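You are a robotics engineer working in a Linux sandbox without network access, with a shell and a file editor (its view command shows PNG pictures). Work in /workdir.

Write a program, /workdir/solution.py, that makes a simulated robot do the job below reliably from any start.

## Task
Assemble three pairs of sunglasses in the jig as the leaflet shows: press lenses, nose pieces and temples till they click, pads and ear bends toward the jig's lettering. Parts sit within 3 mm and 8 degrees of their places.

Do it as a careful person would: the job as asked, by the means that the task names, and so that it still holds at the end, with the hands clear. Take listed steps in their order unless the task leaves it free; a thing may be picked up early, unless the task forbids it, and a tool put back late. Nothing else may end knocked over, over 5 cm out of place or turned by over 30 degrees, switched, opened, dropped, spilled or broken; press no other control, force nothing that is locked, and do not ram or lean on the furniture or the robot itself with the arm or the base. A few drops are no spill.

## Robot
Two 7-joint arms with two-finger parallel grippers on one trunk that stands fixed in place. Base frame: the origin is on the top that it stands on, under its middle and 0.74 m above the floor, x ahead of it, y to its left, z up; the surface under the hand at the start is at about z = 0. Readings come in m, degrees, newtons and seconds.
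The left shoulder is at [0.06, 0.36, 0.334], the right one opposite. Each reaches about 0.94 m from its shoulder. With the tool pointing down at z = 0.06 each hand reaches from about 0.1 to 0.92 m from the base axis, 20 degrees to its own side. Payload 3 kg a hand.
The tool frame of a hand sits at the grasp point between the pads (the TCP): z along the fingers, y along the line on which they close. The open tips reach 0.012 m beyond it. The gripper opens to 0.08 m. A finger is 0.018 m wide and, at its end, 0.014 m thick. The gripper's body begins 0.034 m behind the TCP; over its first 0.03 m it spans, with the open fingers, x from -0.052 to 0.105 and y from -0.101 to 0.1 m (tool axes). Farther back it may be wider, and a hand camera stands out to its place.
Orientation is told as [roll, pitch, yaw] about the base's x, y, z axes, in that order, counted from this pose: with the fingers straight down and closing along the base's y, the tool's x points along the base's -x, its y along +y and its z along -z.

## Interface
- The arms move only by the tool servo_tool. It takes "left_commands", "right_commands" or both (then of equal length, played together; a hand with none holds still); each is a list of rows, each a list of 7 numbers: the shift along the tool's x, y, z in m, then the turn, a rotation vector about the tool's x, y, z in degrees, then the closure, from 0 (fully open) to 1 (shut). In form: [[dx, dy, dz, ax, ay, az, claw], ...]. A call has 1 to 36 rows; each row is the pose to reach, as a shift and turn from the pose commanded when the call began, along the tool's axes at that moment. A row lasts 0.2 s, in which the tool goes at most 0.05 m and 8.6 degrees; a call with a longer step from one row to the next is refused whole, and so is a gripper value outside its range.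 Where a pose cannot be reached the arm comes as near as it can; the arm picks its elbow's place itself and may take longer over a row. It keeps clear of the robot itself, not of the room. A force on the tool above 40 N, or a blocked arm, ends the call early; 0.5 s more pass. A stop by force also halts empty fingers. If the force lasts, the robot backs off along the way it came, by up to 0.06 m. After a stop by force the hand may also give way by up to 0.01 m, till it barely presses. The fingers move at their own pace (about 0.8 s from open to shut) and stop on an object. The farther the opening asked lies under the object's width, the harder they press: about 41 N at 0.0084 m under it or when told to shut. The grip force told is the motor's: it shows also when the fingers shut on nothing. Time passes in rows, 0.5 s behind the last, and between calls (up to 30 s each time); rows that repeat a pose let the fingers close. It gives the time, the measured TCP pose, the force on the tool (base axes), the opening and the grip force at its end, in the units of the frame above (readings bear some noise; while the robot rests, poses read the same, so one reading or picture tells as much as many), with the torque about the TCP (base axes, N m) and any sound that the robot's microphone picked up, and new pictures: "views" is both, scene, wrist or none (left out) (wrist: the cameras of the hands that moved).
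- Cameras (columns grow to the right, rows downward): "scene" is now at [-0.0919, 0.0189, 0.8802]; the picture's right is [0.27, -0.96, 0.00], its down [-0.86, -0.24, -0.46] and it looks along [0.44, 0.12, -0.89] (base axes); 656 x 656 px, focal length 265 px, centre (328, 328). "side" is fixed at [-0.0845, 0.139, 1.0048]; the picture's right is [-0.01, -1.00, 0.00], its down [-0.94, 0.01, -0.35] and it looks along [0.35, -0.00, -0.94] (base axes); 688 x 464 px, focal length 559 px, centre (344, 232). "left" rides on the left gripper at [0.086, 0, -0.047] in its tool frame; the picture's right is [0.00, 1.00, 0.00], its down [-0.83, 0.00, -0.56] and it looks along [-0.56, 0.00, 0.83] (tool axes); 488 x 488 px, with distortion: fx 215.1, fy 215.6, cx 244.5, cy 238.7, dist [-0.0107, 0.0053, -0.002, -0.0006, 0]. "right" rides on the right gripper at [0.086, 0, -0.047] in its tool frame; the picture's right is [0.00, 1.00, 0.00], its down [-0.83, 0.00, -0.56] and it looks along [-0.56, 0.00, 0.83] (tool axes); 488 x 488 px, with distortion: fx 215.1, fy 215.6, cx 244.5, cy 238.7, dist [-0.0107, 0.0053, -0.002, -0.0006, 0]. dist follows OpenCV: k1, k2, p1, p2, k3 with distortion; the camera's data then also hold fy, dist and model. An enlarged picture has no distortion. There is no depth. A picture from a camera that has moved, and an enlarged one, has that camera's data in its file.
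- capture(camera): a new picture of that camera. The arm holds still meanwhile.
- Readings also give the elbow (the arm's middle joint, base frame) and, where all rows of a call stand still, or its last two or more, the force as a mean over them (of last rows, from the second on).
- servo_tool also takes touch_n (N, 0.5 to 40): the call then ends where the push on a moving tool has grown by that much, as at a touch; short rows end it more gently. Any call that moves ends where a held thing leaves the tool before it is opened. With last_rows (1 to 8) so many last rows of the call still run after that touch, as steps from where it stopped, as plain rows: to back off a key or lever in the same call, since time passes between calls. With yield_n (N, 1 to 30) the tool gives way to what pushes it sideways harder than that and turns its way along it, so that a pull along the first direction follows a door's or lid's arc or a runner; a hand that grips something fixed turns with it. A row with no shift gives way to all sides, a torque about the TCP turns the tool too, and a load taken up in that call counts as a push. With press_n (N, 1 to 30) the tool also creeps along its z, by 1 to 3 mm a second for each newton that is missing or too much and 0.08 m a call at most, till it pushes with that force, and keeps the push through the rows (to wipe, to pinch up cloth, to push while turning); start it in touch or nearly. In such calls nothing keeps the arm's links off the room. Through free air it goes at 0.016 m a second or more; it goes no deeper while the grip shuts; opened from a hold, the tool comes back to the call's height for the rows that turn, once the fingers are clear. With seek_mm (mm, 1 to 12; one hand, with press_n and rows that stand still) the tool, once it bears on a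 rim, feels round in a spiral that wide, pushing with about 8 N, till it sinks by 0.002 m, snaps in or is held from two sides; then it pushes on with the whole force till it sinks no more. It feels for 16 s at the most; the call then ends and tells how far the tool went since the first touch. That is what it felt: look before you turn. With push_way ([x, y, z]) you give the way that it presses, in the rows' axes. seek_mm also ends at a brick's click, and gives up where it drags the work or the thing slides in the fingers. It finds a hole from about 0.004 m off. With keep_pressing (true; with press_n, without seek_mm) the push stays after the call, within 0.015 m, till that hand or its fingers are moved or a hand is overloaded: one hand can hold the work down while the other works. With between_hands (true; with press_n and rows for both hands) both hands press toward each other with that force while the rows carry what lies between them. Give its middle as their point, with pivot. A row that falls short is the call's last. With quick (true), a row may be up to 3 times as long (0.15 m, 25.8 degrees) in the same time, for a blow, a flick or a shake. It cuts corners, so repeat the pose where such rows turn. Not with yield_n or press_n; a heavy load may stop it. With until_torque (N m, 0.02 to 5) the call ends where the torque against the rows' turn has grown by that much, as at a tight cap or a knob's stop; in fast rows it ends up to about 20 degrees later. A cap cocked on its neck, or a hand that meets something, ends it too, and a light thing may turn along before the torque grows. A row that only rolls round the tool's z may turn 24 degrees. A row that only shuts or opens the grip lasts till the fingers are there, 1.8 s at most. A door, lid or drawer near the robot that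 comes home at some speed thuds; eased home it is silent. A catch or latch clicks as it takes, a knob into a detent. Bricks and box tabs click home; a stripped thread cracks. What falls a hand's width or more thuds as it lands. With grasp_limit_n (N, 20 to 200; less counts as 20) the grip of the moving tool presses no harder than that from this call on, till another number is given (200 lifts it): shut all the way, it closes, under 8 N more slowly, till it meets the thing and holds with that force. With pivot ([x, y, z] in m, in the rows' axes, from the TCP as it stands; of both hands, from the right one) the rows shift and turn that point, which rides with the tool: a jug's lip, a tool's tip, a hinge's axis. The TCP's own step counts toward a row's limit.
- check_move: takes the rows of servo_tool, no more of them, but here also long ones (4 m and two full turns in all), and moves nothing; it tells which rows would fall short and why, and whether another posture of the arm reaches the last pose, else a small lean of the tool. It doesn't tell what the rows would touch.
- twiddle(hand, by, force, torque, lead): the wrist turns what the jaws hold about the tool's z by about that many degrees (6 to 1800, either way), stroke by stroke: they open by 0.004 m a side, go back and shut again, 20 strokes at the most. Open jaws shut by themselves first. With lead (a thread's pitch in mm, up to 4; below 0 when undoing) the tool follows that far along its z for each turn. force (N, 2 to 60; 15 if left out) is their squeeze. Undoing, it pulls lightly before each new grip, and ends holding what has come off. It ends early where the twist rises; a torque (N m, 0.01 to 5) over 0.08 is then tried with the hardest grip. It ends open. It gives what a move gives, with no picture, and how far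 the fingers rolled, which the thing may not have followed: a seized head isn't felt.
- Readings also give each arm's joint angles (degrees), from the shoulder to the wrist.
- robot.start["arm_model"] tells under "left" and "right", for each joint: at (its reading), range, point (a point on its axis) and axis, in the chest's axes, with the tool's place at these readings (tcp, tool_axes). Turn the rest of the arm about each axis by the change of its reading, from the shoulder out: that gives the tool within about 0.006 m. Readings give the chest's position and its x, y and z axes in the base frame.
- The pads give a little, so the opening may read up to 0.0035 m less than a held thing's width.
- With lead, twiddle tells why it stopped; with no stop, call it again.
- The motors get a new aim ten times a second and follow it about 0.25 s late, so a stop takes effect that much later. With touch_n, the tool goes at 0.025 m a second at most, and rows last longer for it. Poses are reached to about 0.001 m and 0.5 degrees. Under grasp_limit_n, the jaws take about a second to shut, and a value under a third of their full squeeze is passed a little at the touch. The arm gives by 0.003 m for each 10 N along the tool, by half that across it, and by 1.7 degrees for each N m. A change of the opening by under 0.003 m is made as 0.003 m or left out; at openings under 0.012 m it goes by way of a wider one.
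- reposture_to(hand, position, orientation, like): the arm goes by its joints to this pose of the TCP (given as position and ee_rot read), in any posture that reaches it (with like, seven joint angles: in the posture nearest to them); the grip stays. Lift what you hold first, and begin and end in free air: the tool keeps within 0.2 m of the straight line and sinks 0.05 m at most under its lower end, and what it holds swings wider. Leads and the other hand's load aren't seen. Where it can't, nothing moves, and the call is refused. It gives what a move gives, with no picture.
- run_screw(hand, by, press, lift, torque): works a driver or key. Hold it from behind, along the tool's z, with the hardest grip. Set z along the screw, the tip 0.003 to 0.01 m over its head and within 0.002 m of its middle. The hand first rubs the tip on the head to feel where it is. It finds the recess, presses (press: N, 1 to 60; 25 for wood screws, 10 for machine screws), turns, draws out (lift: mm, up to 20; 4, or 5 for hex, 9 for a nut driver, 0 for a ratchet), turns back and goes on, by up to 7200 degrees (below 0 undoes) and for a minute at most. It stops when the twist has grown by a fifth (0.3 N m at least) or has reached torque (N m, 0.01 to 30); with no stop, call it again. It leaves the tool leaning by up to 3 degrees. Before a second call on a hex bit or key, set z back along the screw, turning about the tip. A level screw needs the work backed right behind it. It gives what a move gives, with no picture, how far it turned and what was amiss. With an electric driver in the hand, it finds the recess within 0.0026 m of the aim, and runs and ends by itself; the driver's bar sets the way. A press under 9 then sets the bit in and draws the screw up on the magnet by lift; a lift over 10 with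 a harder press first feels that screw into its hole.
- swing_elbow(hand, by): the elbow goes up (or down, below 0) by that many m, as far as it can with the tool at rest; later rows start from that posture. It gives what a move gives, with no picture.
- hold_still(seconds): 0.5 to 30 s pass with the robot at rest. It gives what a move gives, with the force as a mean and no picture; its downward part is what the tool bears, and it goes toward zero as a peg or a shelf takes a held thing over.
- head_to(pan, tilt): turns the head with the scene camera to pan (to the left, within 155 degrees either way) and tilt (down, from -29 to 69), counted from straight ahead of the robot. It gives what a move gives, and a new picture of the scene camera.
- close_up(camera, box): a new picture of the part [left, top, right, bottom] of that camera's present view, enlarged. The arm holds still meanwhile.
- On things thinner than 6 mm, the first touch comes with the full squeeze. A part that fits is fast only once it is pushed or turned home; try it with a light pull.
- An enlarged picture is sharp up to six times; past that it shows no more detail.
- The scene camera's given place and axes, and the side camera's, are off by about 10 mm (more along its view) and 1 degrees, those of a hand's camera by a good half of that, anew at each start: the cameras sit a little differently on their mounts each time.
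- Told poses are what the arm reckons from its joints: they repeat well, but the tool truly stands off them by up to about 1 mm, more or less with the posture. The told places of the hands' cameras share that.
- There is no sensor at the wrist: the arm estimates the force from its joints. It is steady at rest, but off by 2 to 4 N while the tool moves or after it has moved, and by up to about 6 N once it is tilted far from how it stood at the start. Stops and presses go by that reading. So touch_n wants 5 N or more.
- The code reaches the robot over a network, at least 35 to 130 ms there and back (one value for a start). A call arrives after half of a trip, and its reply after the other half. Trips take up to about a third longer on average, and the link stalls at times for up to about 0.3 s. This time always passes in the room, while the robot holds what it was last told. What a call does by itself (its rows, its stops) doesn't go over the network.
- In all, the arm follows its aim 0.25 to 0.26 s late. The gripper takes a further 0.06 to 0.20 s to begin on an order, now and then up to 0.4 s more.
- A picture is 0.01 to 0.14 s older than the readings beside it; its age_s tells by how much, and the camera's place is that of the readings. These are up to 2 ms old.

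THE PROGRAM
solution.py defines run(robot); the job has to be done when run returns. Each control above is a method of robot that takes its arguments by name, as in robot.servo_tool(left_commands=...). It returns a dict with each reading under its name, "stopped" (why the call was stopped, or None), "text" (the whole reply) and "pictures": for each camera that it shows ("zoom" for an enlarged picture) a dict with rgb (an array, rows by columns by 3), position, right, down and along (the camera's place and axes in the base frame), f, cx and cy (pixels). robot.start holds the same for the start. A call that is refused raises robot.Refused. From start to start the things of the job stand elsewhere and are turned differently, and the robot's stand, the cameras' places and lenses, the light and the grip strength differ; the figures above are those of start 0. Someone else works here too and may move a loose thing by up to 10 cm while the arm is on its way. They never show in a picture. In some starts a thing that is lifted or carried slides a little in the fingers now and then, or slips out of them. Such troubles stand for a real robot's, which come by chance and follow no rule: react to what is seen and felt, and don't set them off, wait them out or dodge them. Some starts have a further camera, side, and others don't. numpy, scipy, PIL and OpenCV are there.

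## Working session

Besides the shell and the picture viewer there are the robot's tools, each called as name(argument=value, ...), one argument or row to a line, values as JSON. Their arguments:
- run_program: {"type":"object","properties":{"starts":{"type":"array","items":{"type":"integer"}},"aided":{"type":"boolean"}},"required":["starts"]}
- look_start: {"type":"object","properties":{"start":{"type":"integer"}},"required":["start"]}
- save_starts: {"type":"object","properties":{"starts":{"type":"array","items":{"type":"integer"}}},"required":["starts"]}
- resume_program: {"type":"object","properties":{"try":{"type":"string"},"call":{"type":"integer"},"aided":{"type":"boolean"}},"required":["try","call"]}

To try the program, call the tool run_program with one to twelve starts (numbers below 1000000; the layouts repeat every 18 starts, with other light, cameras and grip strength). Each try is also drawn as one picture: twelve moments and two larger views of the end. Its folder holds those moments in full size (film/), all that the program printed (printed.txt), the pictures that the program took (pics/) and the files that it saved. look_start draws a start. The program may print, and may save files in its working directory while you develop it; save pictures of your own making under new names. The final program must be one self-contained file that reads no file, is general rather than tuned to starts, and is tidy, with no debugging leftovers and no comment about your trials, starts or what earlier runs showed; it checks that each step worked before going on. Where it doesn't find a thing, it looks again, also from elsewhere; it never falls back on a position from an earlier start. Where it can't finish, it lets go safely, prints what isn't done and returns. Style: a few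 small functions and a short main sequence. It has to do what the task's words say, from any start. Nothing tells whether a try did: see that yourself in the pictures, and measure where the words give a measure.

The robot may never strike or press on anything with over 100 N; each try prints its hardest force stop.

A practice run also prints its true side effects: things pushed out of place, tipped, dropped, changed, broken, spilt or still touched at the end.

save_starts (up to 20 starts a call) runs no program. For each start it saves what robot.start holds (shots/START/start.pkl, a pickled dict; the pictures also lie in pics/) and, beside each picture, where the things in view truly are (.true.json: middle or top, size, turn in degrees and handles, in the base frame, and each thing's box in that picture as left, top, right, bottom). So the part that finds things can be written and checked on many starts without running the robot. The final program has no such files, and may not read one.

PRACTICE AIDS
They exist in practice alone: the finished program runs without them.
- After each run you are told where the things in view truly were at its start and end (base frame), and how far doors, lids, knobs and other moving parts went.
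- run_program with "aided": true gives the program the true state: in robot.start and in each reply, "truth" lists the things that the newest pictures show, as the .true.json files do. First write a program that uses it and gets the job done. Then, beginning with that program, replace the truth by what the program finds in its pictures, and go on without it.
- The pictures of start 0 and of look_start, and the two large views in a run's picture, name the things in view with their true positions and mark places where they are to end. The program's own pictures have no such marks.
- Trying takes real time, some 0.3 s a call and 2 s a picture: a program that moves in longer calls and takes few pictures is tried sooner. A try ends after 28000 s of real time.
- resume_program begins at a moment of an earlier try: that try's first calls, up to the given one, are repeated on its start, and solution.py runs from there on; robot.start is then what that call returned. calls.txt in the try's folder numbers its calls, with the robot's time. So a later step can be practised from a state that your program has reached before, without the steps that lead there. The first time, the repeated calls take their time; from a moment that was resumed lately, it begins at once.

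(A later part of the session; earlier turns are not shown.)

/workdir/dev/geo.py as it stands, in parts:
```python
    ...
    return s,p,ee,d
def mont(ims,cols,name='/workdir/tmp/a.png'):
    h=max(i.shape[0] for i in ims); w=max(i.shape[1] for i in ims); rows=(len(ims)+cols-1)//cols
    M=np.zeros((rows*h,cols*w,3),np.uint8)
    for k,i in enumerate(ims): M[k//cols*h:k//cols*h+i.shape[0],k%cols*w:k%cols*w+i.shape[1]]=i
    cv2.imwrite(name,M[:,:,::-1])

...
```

run_program(
  starts=[9,10,11,12,13,14,15,16,17],
  aided=true,
)

```text
start 9: the program ran to its end; ended at 75 s after 92 calls; force stops 0; side effects: none; picture: runs/017_start9/film.png
truly, at the start (base frame, m): black sunglass front middle [0.146, -0.106, 0.006], turned 58.0 degrees; red sunglass front middle [0.199, 0.149, 0.015], turned -113.0 degrees; cream sunglass front middle [0.342, 0.013, 0.022], turned 123.0 degrees; square green lens middle [0.249, -0.237, 0.024], turned -88.0 degrees; black click-in temple middle [0.335, 0.273, 0.078], turned 180.0 degrees; square green lens middle [0.241, -0.329, 0.02], turned -89.0 degrees; black click-in temple middle [0.295, 0.273, 0.078], turned 180.0 degrees; nose piece middle [0.265, -0.171, 0.013], turned 45.0 degrees; round brown lens middle [0.378, -0.246, 0.024], turned -98.0 degrees; red click-in temple middle [0.255, 0.273, 0.078], turned 180.0 degrees; round brown lens middle [0.387, -0.312, 0.024], turned -90.0 degrees; red click-in temple middle [0.215, 0.273, 0.078], turned 180.0 degrees; nose piece middle [0.438, -0.214, 0.005], turned 70.0 degrees; oval blue lens middle [0.311, -0.247, 0.024], turned -90.0 degrees; cream click-in temple middle [0.415, 0.273, 0.078], turned 180.0 degrees; oval blue lens middle [0.312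, -0.321, 0.024], turned -87.0 degrees
truly, at the end (base frame, m): black sunglass front middle [0.146, -0.106, 0.006], turned 58.0 degrees; red sunglass front middle [0.199, 0.149, 0.015], turned -113.0 degrees; cream sunglass front middle [0.342, 0.013, 0.022], turned 123.0 degrees; square green lens middle [0.249, -0.237, 0.024], turned -88.0 degrees; black click-in temple middle [0.335, 0.273, 0.078], turned 180.0 degrees; square green lens middle [0.241, -0.329, 0.02], turned -89.0 degrees; black click-in temple middle [0.295, 0.273, 0.078], turned 180.0 degrees; nose piece middle [0.265, -0.171, 0.013], turned 45.0 degrees; round brown lens middle [0.378, -0.246, 0.024], turned -98.0 degrees; red click-in temple middle [0.255, 0.273, 0.078], turned 180.0 degrees; round brown lens middle [0.387, -0.312, 0.024], turned -90.0 degrees; red click-in temple middle [0.215, 0.273, 0.078], turned 180.0 degrees; nose piece middle [0.438, -0.214, 0.005], turned 70.0 degrees; oval blue lens middle [0.311, -0.247, 0.024], turned -90.0 degrees; cream click-in temple middle [0.415, 0.273, 0.078], turned 180.0 degrees; oval blue lens middle [0.312, -0.321, 0.024], turned -87.0 degrees

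start 10: the program ran to its end; ended at 63 s after 87 calls; force stops 0; side effects: none; picture: runs/017_start10/film.png
truly, at the start (base frame, m): black sunglass front middle [0.127, 0.637, 0.006], turned -106.0 degrees; red sunglass front middle [0.256, 0.236, 0.023], turned -39.0 degrees; cream sunglass front middle [0.251, 0.438, 0.024], turned -99.0 degrees; square green lens middle [0.247, 0.119, 0.024], turned -91.0 degrees; black click-in temple middle [0.335, 0.623, 0.078], turned -180.0 degrees; square green lens middle [0.243, 0.038, 0.024], turned -90.0 degrees; black click-in temple middle [0.295, 0.623, 0.078], turned -180.0 degrees; nose piece middle [0.326, -0.107, 0.005], turned 104.0 degrees; round brown lens middle [0.387, 0.11, 0.024], turned -90.0 degrees; red click-in temple middle [0.255, 0.623, 0.078], turned -180.0 degrees; round brown lens middle [0.387, 0.044, 0.024], turned -92.0 degrees; red click-in temple middle [0.215, 0.623, 0.078], turned -180.0 degrees; nose piece middle [0.393, 0.245, 0.018], turned -150.0 degrees; oval blue lens middle [0.315, 0.11, 0.024], turned -90.0 degrees; cream click-in temple middle [0.415, 0.623, 0.078], turned -180.0 degrees; oval blue lens middle [0.315, 0.038, 0.024], turned -90.0 degrees
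truly, at the end (base frame, m): black sunglass front middle [0.127, 0.637, 0.006], turned -106.0 degrees; red sunglass front middle [0.256, 0.236, 0.023], turned -39.0 degrees; cream sunglass front middle [0.251, 0.438, 0.024], turned -99.0 degrees; square green lens middle [0.247, 0.119, 0.024], turned -91.0 degrees; black click-in temple middle [0.335, 0.623, 0.078], turned -180.0 degrees; square green lens middle [0.243, 0.038, 0.024], turned -90.0 degrees; black click-in temple middle [0.295, 0.623, 0.078], turned -180.0 degrees; nose piece middle [0.326, -0.107, 0.005], turned 104.0 degrees; round brown lens middle [0.387, 0.11, 0.024], turned -90.0 degrees; red click-in temple middle [0.255, 0.623, 0.078], turned -180.0 degrees; round brown lens middle [0.387, 0.044, 0.024], turned -92.0 degrees; red click-in temple middle [0.215, 0.623, 0.078], turned -180.0 degrees; nose piece middle [0.393, 0.245, 0.018], turned -150.0 degrees; oval blue lens middle [0.315, 0.11, 0.024], turned -90.0 degrees; cream click-in temple middle [0.415, 0.623, 0.078], turned -180.0 degrees; oval blue lens middle [0.315, 0.038, 0.024], turned -90.0 degrees

start 11: the program ran to its end; ended at 62 s after 92 calls; force stops 0; side effects: none; picture: runs/017_start11/film.png
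truly, at the start (base frame, m): black sunglass front middle [0.431, 0.078, 0.012], turned -180.0 degrees; red sunglass front middle [0.215, 0.016, 0.013], turned -163.0 degrees; cream sunglass front middle [0.245, 0.176, 0.011], turned 67.0 degrees; square green lens middle [0.293, -0.19, 0.024], turned -90.0 degrees; black click-in temple middle [0.385, 0.323, 0.078], turned -180.0 degrees; square green lens middle [0.299, -0.269, 0.024], turned -85.0 degrees; black click-in temple middle [0.345, 0.323, 0.078], turned -180.0 degrees; nose piece middle [0.404, -0.11, 0.013], turned -73.0 degrees; round brown lens middle [0.428, -0.192, 0.024], turned -90.0 degrees; red click-in temple middle [0.305, 0.323, 0.078], turned -180.0 degrees; round brown lens middle [0.438, -0.268, 0.024], turned -88.0 degrees; red click-in temple middle [0.265, 0.323, 0.078], turned -180.0 degrees; nose piece middle [0.285, -0.425, 0.005], turned 70.0 degrees; oval blue lens middle [0.365, -0.19, 0.024], turned -90.0 degrees; cream click-in temple middle [0.465, 0.323, 0.078], turned -180.0 degrees; oval blue lens middle [0.355, -0.27, 0.022], turned -77.0 degrees
truly, at the end (base frame, m): black sunglass front middle [0.431, 0.078, 0.012], turned -180.0 degrees; red sunglass front middle [0.215, 0.016, 0.013], turned -163.0 degrees; cream sunglass front middle [0.245, 0.176, 0.011], turned 67.0 degrees; square green lens middle [0.293, -0.19, 0.024], turned -90.0 degrees; black click-in temple middle [0.385, 0.323, 0.078], turned -180.0 degrees; square green lens middle [0.299, -0.269, 0.024], turned -85.0 degrees; black click-in temple middle [0.345, 0.323, 0.078], turned -180.0 degrees; nose piece middle [0.404, -0.11, 0.013], turned -73.0 degrees; round brown lens middle [0.428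, -0.192, 0.024], turned -90.0 degrees; red click-in temple middle [0.305, 0.323, 0.078], turned -180.0 degrees; round brown lens middle [0.438, -0.268, 0.024], turned -88.0 degrees; red click-in temple middle [0.265, 0.323, 0.078], turned -180.0 degrees; nose piece middle [0.285, -0.425, 0.005], turned 70.0 degrees; oval blue lens middle [0.365, -0.19, 0.024], turned -90.0 degrees; cream click-in temple middle [0.465, 0.323, 0.078], turned -180.0 degrees; oval blue lens middle [0.355, -0.27, 0.022], turned -77.0 degrees

start 12: the program ran to its end; ended at 61 s after 90 calls; force stops 0; side effects: none; picture: runs/017_start12/film.png
truly, at the start (base frame, m): black sunglass front middle [0.256, 0.053, 0.016], turned 72.0 degrees; red sunglass front middle [0.19, -0.143, 0.006], turned -69.0 degrees; cream sunglass front middle [0.186, 0.246, 0.006], turned -123.0 degrees; square green lens middle [0.293, -0.24, 0.024], turned -90.0 degrees; black click-in temple middle [0.385, 0.273, 0.078], turned -180.0 degrees; square green lens middle [0.295, -0.339, 0.016], turned -93.0 degrees; black click-in temple middle [0.345, 0.273, 0.078], turned -180.0 degrees; nose piece middle [0.446, -0.109, 0.018], turned 148.0 degrees; round brown lens middle [0.436, -0.245, 0.024], turned -89.0 degrees; red click-in temple middle [0.305, 0.273, 0.078], turned -180.0 degrees; round brown lens middle [0.437, -0.312, 0.024], turned -90.0 degrees; red click-in temple middle [0.265, 0.273, 0.078], turned -180.0 degrees; nose piece middle [0.406, -0.422, 0.005], turned 18.0 degrees; oval blue lens middle [0.365, -0.24, 0.024], turned -90.0 degrees; cream click-in temple middle [0.465, 0.273, 0.078], turned -180.0 degrees; oval blue lens middle [0.363, -0.313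, 0.024], turned -85.0 degrees
truly, at the end (base frame, m): black sunglass front middle [0.256, 0.053, 0.016], turned 72.0 degrees; red sunglass front middle [0.19, -0.143, 0.006], turned -69.0 degrees; cream sunglass front middle [0.186, 0.246, 0.006], turned -123.0 degrees; square green lens middle [0.293, -0.24, 0.024], turned -90.0 degrees; black click-in temple middle [0.385, 0.273, 0.078], turned -180.0 degrees; square green lens middle [0.295, -0.339, 0.016], turned -93.0 degrees; black click-in temple middle [0.345, 0.273, 0.078], turned -180.0 degrees; nose piece middle [0.446, -0.109, 0.018], turned 148.0 degrees; round brown lens middle [0.436, -0.245, 0.024], turned -89.0 degrees; red click-in temple middle [0.305, 0.273, 0.078], turned -180.0 degrees; round brown lens middle [0.437, -0.312, 0.024], turned -90.0 degrees; red click-in temple middle [0.265, 0.273, 0.078], turned -180.0 degrees; nose piece middle [0.406, -0.422, 0.005], turned 18.0 degrees; oval blue lens middle [0.365, -0.24, 0.024], turned -90.0 degrees; cream click-in temple middle [0.465, 0.273, 0.078], turned -180.0 degrees; oval blue lens middle [0.363, -0.313, 0.024], turned -85.0 degrees

start 13: the program ran to its end; ended at 68 s after 90 calls; force stops 0; side effects: none; picture: runs/017_start13/film.png
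truly, at the start (base frame, m): black sunglass front middle [0.169, 0.586, 0.006], turned -131.0 degrees; red sunglass front middle [0.203, 0.203, 0.011], turned -25.0 degrees; cream sunglass front middle [0.362, 0.198, 0.023], turned -118.0 degrees; square green lens middle [0.293, 0.06, 0.024], turned -90.0 degrees; black click-in temple middle [0.385, 0.573, 0.078], turned -180.0 degrees; square green lens middle [0.292, -0.039, 0.018], turned -92.0 degrees; black click-in temple middle [0.345, 0.573, 0.078], turned -180.0 degrees; nose piece middle [0.275, 0.166, 0.017], turned -64.0 degrees; round brown lens middle [0.437, 0.06, 0.024], turned -90.0 degrees; red click-in temple middle [0.305, 0.573, 0.078], turned -180.0 degrees; round brown lens middle [0.43, -0.013, 0.024], turned -88.0 degrees; red click-in temple middle [0.265, 0.573, 0.078], turned -180.0 degrees; nose piece middle [0.202, 0.016, 0.005], turned -15.0 degrees; oval blue lens middle [0.368, 0.053, 0.024], turned -86.0 degrees; cream click-in temple middle [0.465, 0.573, 0.078], turned -180.0 degrees; oval blue lens middle [0.366, -0.017, 0.024], turned -82.0 degrees
truly, at the end (base frame, m): black sunglass front middle [0.169, 0.586, 0.006], turned -131.0 degrees; red sunglass front middle [0.203, 0.203, 0.011], turned -25.0 degrees; cream sunglass front middle [0.362, 0.198, 0.023], turned -118.0 degrees; square green lens middle [0.293, 0.06, 0.024], turned -90.0 degrees; black click-in temple middle [0.385, 0.573, 0.078], turned -180.0 degrees; square green lens middle [0.292, -0.039, 0.018], turned -92.0 degrees; black click-in temple middle [0.345, 0.573, 0.078], turned -180.0 degrees; nose piece middle [0.275, 0.166, 0.017], turned -64.0 degrees; round brown lens middle [0.437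, 0.06, 0.024], turned -90.0 degrees; red click-in temple middle [0.305, 0.573, 0.078], turned -180.0 degrees; round brown lens middle [0.43, -0.013, 0.024], turned -88.0 degrees; red click-in temple middle [0.265, 0.573, 0.078], turned -180.0 degrees; nose piece middle [0.202, 0.016, 0.005], turned -15.0 degrees; oval blue lens middle [0.368, 0.053, 0.024], turned -86.0 degrees; cream click-in temple middle [0.465, 0.573, 0.078], turned -180.0 degrees; oval blue lens middle [0.366, -0.017, 0.024], turned -82.0 degrees

start 14: the program ran to its end; ended at 64 s after 92 calls; force stops 0; side effects: none; picture: runs/017_start14/film.png
truly, at the start (base frame, m): black sunglass front middle [0.433, -0.018, 0.019], turned 105.0 degrees; red sunglass front middle [0.2, 0.215, 0.009], turned 160.0 degrees; cream sunglass front middle [0.301, 0.077, 0.024], turned 37.0 degrees; square green lens middle [0.296, -0.147, 0.024], turned -93.0 degrees; black click-in temple middle [0.385, 0.373, 0.078], turned -180.0 degrees; square green lens middle [0.295, -0.215, 0.024], turned -96.0 degrees; black click-in temple middle [0.345, 0.373, 0.078], turned -180.0 degrees; nose piece middle [0.309, 0.03, 0.018], turned -163.0 degrees; round brown lens middle [0.437, -0.14, 0.024], turned -90.0 degrees; red click-in temple middle [0.305, 0.373, 0.078], turned -180.0 degrees; round brown lens middle [0.437, -0.212, 0.024], turned -90.0 degrees; red click-in temple middle [0.265, 0.373, 0.078], turned -180.0 degrees; nose piece middle [0.247, -0.335, 0.005], turned 128.0 degrees; oval blue lens middle [0.364, -0.144, 0.024], turned -93.0 degrees; cream click-in temple middle [0.465, 0.373, 0.078], turned -180.0 degrees; oval blue lens middle [0.366, -0.219,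 0.024], turned -84.0 degrees
truly, at the end (base frame, m): black sunglass front middle [0.433, -0.018, 0.019], turned 105.0 degrees; red sunglass front middle [0.2, 0.215, 0.009], turned 160.0 degrees; cream sunglass front middle [0.301, 0.077, 0.024], turned 37.0 degrees; square green lens middle [0.296, -0.147, 0.024], turned -93.0 degrees; black click-in temple middle [0.385, 0.373, 0.078], turned -180.0 degrees; square green lens middle [0.295, -0.215, 0.024], turned -96.0 degrees; black click-in temple middle [0.345, 0.373, 0.078], turned -180.0 degrees; nose piece middle [0.309, 0.03, 0.018], turned -163.0 degrees; round brown lens middle [0.437, -0.14, 0.024], turned -90.0 degrees; red click-in temple middle [0.305, 0.373, 0.078], turned -180.0 degrees; round brown lens middle [0.437, -0.212, 0.024], turned -90.0 degrees; red click-in temple middle [0.265, 0.373, 0.078], turned -180.0 degrees; nose piece middle [0.247, -0.335, 0.005], turned 128.0 degrees; oval blue lens middle [0.364, -0.144, 0.024], turned -93.0 degrees; cream click-in temple middle [0.465, 0.373, 0.078], turned -180.0 degrees; oval blue lens middle [0.366, -0.219, 0.024], turned -84.0 degrees

start 15: the program ran to its end; ended at 63 s after 90 calls; force stops 0; side effects: none; picture: runs/017_start15/film.png
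truly, at the start (base frame, m): black sunglass front middle [0.277, 0.151, 0.019], turned 145.0 degrees; red sunglass front middle [0.369, 0.305, 0.024], turned 117.0 degrees; cream sunglass front middle [0.221, 0.301, 0.006], turned 98.0 degrees; square green lens middle [0.291, -0.036, 0.024], turned -86.0 degrees; black click-in temple middle [0.385, 0.473, 0.078], turned 180.0 degrees; square green lens middle [0.289, -0.145, 0.017], turned -92.0 degrees; black click-in temple middle [0.345, 0.473, 0.078], turned 180.0 degrees; nose piece middle [0.506, 0.026, 0.005], turned 99.0 degrees; round brown lens middle [0.428, -0.046, 0.024], turned -93.0 degrees; red click-in temple middle [0.305, 0.473, 0.078], turned 180.0 degrees; round brown lens middle [0.43, -0.114, 0.024], turned -87.0 degrees; red click-in temple middle [0.265, 0.473, 0.078], turned 180.0 degrees; nose piece middle [0.228, -0.257, 0.005], turned -175.0 degrees; oval blue lens middle [0.369, -0.036, 0.024], turned -92.0 degrees; cream click-in temple middle [0.465, 0.473, 0.078], turned 180.0 degrees; oval blue lens middle [0.366, -0.116, 0.024], turned -92.0 degrees
truly, at the end (base frame, m): black sunglass front middle [0.277, 0.151, 0.019], turned 145.0 degrees; red sunglass front middle [0.369, 0.305, 0.024], turned 117.0 degrees; cream sunglass front middle [0.221, 0.301, 0.006], turned 98.0 degrees; square green lens middle [0.291, -0.036, 0.024], turned -86.0 degrees; black click-in temple middle [0.385, 0.473, 0.078], turned 180.0 degrees; square green lens middle [0.289, -0.145, 0.017], turned -92.0 degrees; black click-in temple middle [0.345, 0.473, 0.078], turned 180.0 degrees; nose piece middle [0.506, 0.026, 0.005], turned 99.0 degrees; round brown lens middle [0.428, -0.046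, 0.024], turned -93.0 degrees; red click-in temple middle [0.305, 0.473, 0.078], turned 180.0 degrees; round brown lens middle [0.43, -0.114, 0.024], turned -87.0 degrees; red click-in temple middle [0.265, 0.473, 0.078], turned 180.0 degrees; nose piece middle [0.228, -0.257, 0.005], turned -175.0 degrees; oval blue lens middle [0.369, -0.036, 0.024], turned -92.0 degrees; cream click-in temple middle [0.465, 0.473, 0.078], turned 180.0 degrees; oval blue lens middle [0.366, -0.116, 0.024], turned -92.0 degrees

start 16: the program ran to its end; ended at 72 s after 92 calls; force stops 0; side effects: none; picture: runs/017_start16/film.png
truly, at the start (base frame, m): black sunglass front middle [0.332, -0.044, 0.022], turned 141.0 degrees; red sunglass front middle [0.43, 0.212, 0.024], turned -161.0 degrees; cream sunglass front middle [0.476, 0.063, 0.017], turned -53.0 degrees; square green lens middle [0.293, -0.19, 0.024], turned -90.0 degrees; black click-in temple middle [0.385, 0.323, 0.078], turned -180.0 degrees; square green lens middle [0.289, -0.267, 0.024], turned -87.0 degrees; black click-in temple middle [0.345, 0.323, 0.078], turned -180.0 degrees; nose piece middle [0.265, -0.344, 0.011], turned -91.0 degrees; round brown lens middle [0.428, -0.186, 0.024], turned -85.0 degrees; red click-in temple middle [0.305, 0.323, 0.078], turned -180.0 degrees; round brown lens middle [0.437, -0.262, 0.024], turned -90.0 degrees; red click-in temple middle [0.265, 0.323, 0.078], turned -180.0 degrees; nose piece middle [0.569, -0.282, 0.005], turned -135.0 degrees; oval blue lens middle [0.365, -0.19, 0.024], turned -90.0 degrees; cream click-in temple middle [0.465, 0.323, 0.078], turned -180.0 degrees; oval blue lens middle [0.374, -0.253, 0.023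], turned -75.0 degrees
truly, at the end (base frame, m): black sunglass front middle [0.332, -0.044, 0.022], turned 141.0 degrees; red sunglass front middle [0.43, 0.212, 0.024], turned -161.0 degrees; cream sunglass front middle [0.476, 0.063, 0.017], turned -53.0 degrees; square green lens middle [0.293, -0.19, 0.024], turned -90.0 degrees; black click-in temple middle [0.385, 0.323, 0.078], turned -180.0 degrees; square green lens middle [0.289, -0.267, 0.024], turned -87.0 degrees; black click-in temple middle [0.345, 0.323, 0.078], turned -180.0 degrees; nose piece middle [0.265, -0.344, 0.011], turned -91.0 degrees; round brown lens middle [0.428, -0.186, 0.024], turned -85.0 degrees; red click-in temple middle [0.305, 0.323, 0.078], turned -180.0 degrees; round brown lens middle [0.437, -0.262, 0.024], turned -90.0 degrees; red click-in temple middle [0.265, 0.323, 0.078], turned -180.0 degrees; nose piece middle [0.569, -0.282, 0.005], turned -135.0 degrees; oval blue lens middle [0.365, -0.19, 0.024], turned -90.0 degrees; cream click-in temple middle [0.465, 0.323, 0.078], turned -180.0 degrees; oval blue lens middle [0.374, -0.253, 0.023], turned -75.0 degrees

start 17: the program ran to its end; ended at 63 s after 90 calls; force stops 0; side effects: none; picture: runs/017_start17/film.png
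truly, at the start (base frame, m): black sunglass front middle [0.233, -0.089, 0.014], turned 3.0 degrees; red sunglass front middle [0.375, 0.114, 0.024], turned 160.0 degrees; cream sunglass front middle [0.273, 0.362, 0.006], turned -178.0 degrees; square green lens middle [0.293, -0.24, 0.024], turned -90.0 degrees; black click-in temple middle [0.385, 0.273, 0.078], turned -180.0 degrees; square green lens middle [0.291, -0.325, 0.023], turned -89.0 degrees; black click-in temple middle [0.345, 0.273, 0.078], turned -180.0 degrees; nose piece middle [0.362, -0.104, 0.018], turned 82.0 degrees; round brown lens middle [0.437, -0.24, 0.024], turned -90.0 degrees; red click-in temple middle [0.305, 0.273, 0.078], turned -180.0 degrees; round brown lens middle [0.43, -0.308, 0.024], turned -90.0 degrees; red click-in temple middle [0.265, 0.273, 0.078], turned -180.0 degrees; nose piece middle [0.507, -0.22, 0.005], turned -19.0 degrees; oval blue lens middle [0.362, -0.237, 0.024], turned -91.0 degrees; cream click-in temple middle [0.465, 0.273, 0.078], turned -180.0 degrees; oval blue lens middle [0.364, -0.307, 0.024], turned -93.0 degrees
truly, at the end (base frame, m): black sunglass front middle [0.233, -0.089, 0.014], turned 3.0 degrees; red sunglass front middle [0.375, 0.114, 0.024], turned 160.0 degrees; cream sunglass front middle [0.273, 0.362, 0.006], turned -178.0 degrees; square green lens middle [0.293, -0.24, 0.024], turned -90.0 degrees; black click-in temple middle [0.385, 0.273, 0.078], turned -180.0 degrees; square green lens middle [0.291, -0.325, 0.023], turned -89.0 degrees; black click-in temple middle [0.345, 0.273, 0.078], turned -180.0 degrees; nose piece middle [0.362, -0.104, 0.018], turned 82.0 degrees; round brown lens middle [0.437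, -0.24, 0.024], turned -90.0 degrees; red click-in temple middle [0.305, 0.273, 0.078], turned -180.0 degrees; round brown lens middle [0.43, -0.308, 0.024], turned -90.0 degrees; red click-in temple middle [0.265, 0.273, 0.078], turned -180.0 degrees; nose piece middle [0.507, -0.22, 0.005], turned -19.0 degrees; oval blue lens middle [0.362, -0.237, 0.024], turned -91.0 degrees; cream click-in temple middle [0.465, 0.273, 0.078], turned -180.0 degrees; oval blue lens middle [0.364, -0.307, 0.024], turned -93.0 degrees
```

```bash
cd /workdir; grep -c -E "refused|skip" runs/01[67]*/log.txt | tr '\n' ' '; grep -E "refused" runs/01[67]*/log.txt | cut -c10-
```

```text
runs/016_start0/log.txt:0 runs/016_start1/log.txt:0 runs/016_start2/log.txt:1 runs/016_start3/log.txt:1 runs/016_start4/log.txt:0 runs/016_start5/log.txt:0 runs/016_start6/log.txt:1 runs/016_start7/log.txt:0 runs/016_start8/log.txt:1 runs/017_start10/log.txt:4 runs/017_start11/log.txt:0 runs/017_start12/log.txt:1 runs/017_start13/log.txt:1 runs/017_start14/log.txt:0 runs/017_start15/log.txt:1 runs/017_start16/log.txt:0 runs/017_start17/log.txt:1 runs/017_start9/log.txt:0 start10/log.txt:refused [248.33 308.49 205.83] -30
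```

```bash
cd /workdir; cp solution.py dev/collect.py
cat > dev/data.py <<'EOF'
import pickle,glob,json,cv2,numpy as np
def load(s):
    L=pickle.load(open(glob.glob(f'/workdir/runs/01[67]_start{s}/log.pkl')[0],'rb'))
    for l in L: l['pic']['rgb']=cv2.imdecode(l['pic'].pop('jpg'),1)
    return L
def things(s):
    seen={}
    for f in glob.glob(f'/workdir/shots/{s}/pics/*.true.json'):
        for t in json.load(open(f))['things']: seen[(t['name'],tuple(t['centre']))]=t
    return list(seen.values())
def jig(s):
    bl=[t for t in things(s) if t['name'].startswith('black click')]
    return np.array([max(t['centre'][0] for t in bl)*1e3-20,bl[0]['centre'][1]*1e3-353,0])
def mont(ims,cols,name='/workdir/tmp/a.png',labels=None):
    h=max(i.shape[0] for i in ims); w=max(i.shape[1] for i in ims); rows=(len(ims)+cols-1)//cols
    M=np.zeros((rows*h,cols*w,3),np.uint8)
    for k,i in enumerate(ims):
        i=np.ascontiguousarray(i if i.ndim==3 else np.dstack([i]*3)).copy()
        if labels: cv2.putText(i,str(labels[k]),(2,12),0,0.42,(255,255,0),1)
        M[k//cols*h:k//cols*h+i.shape[0],k%cols*w:k%cols*w+i.shape[1]]=i
    cv2.imwrite(name,M[:,:,::-1])
EOF
python - <<'EOF'
import sys; sys.path.insert(0,'dev')
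from data import *
ims=[]
for s in range(18):
    L=load(s); ims.append(L[0]['pic']['rgb'][40:340])
mont(ims,3,labels=list(range(18)))
EOF
```

```text
(no output)
```

View /workdir/tmp/a.png

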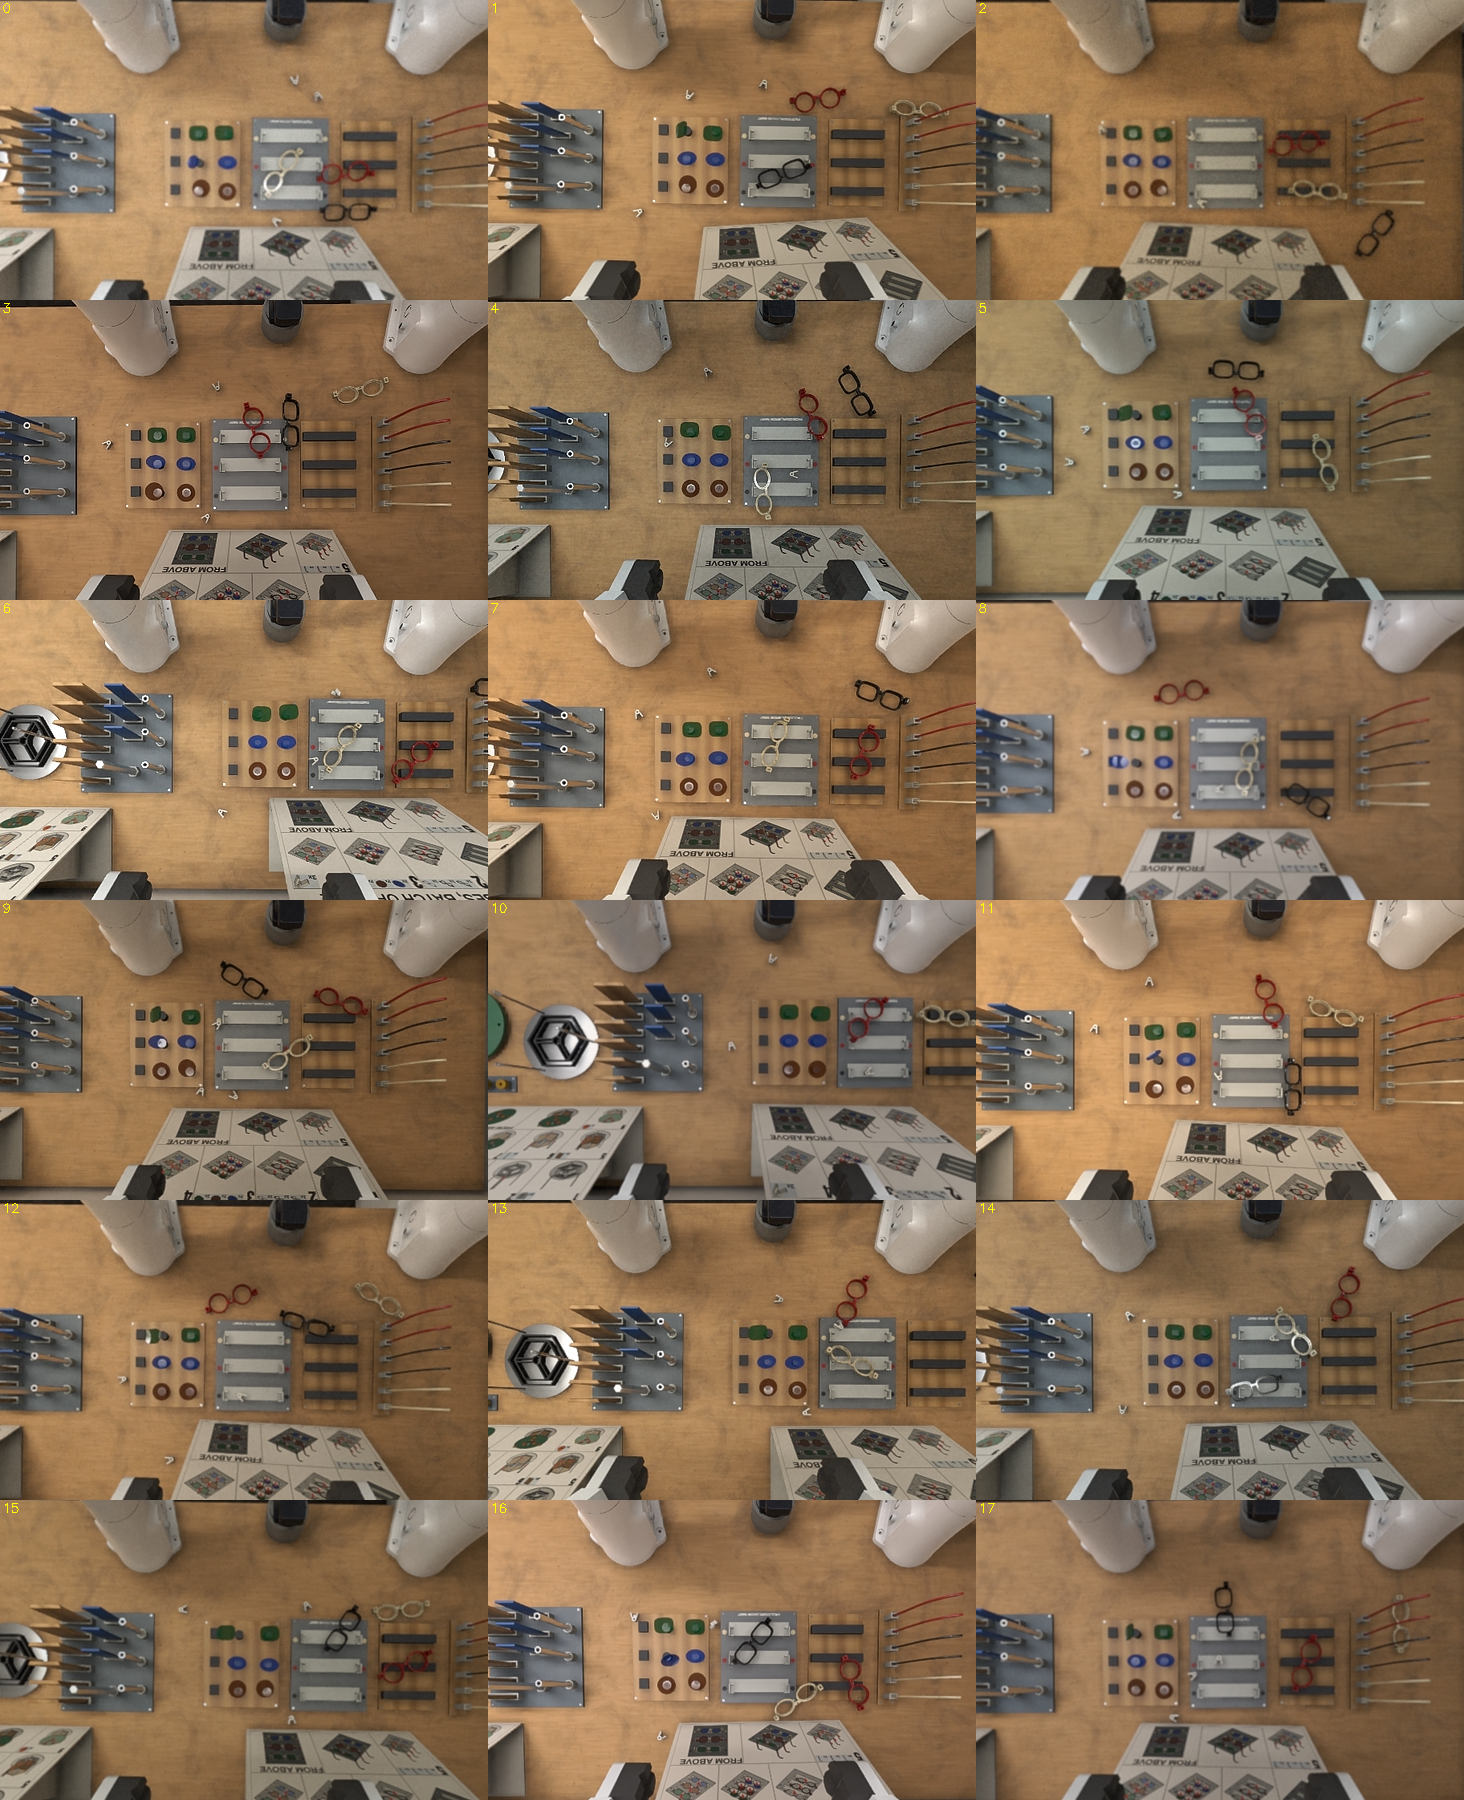

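```bash
cd /workdir; ls; ls dev tmp runs | head -120
```

```text
dev
pics
runs
shots
solution.py
start0
tmp
dev:
__pycache__
ba.py
base0.py
collect.py
data.py
geo.py
mot.py

runs:
002_start0
003_start2
004_start2
005_start0
005_start14
005_start3
006_start7
007_start7
008_start7
009_start7
010_start7
011_start7
012_start7
013_start7
014_start7
015_start10
015_start8
016_start0
016_start1
016_start2
016_start3
016_start4
016_start5
016_start6
016_start7
016_start8
017_start10
017_start11
017_start12
017_start13
017_start14
017_start15
017_start16
017_start17
017_start9

tmp:
a.png
b.png
e_left2.pkl
jig003.pkl
jig005.pkl
k1.py
k2.py
k3.py
k4.py
lg.sh
logm.py
mont.py
side0.png
side1.png
side2.png
sum.py
sum.txt
sum2.py
t1.py
t2.py
t3.py
t4.py
t5.py
t6.py
t7.py
```

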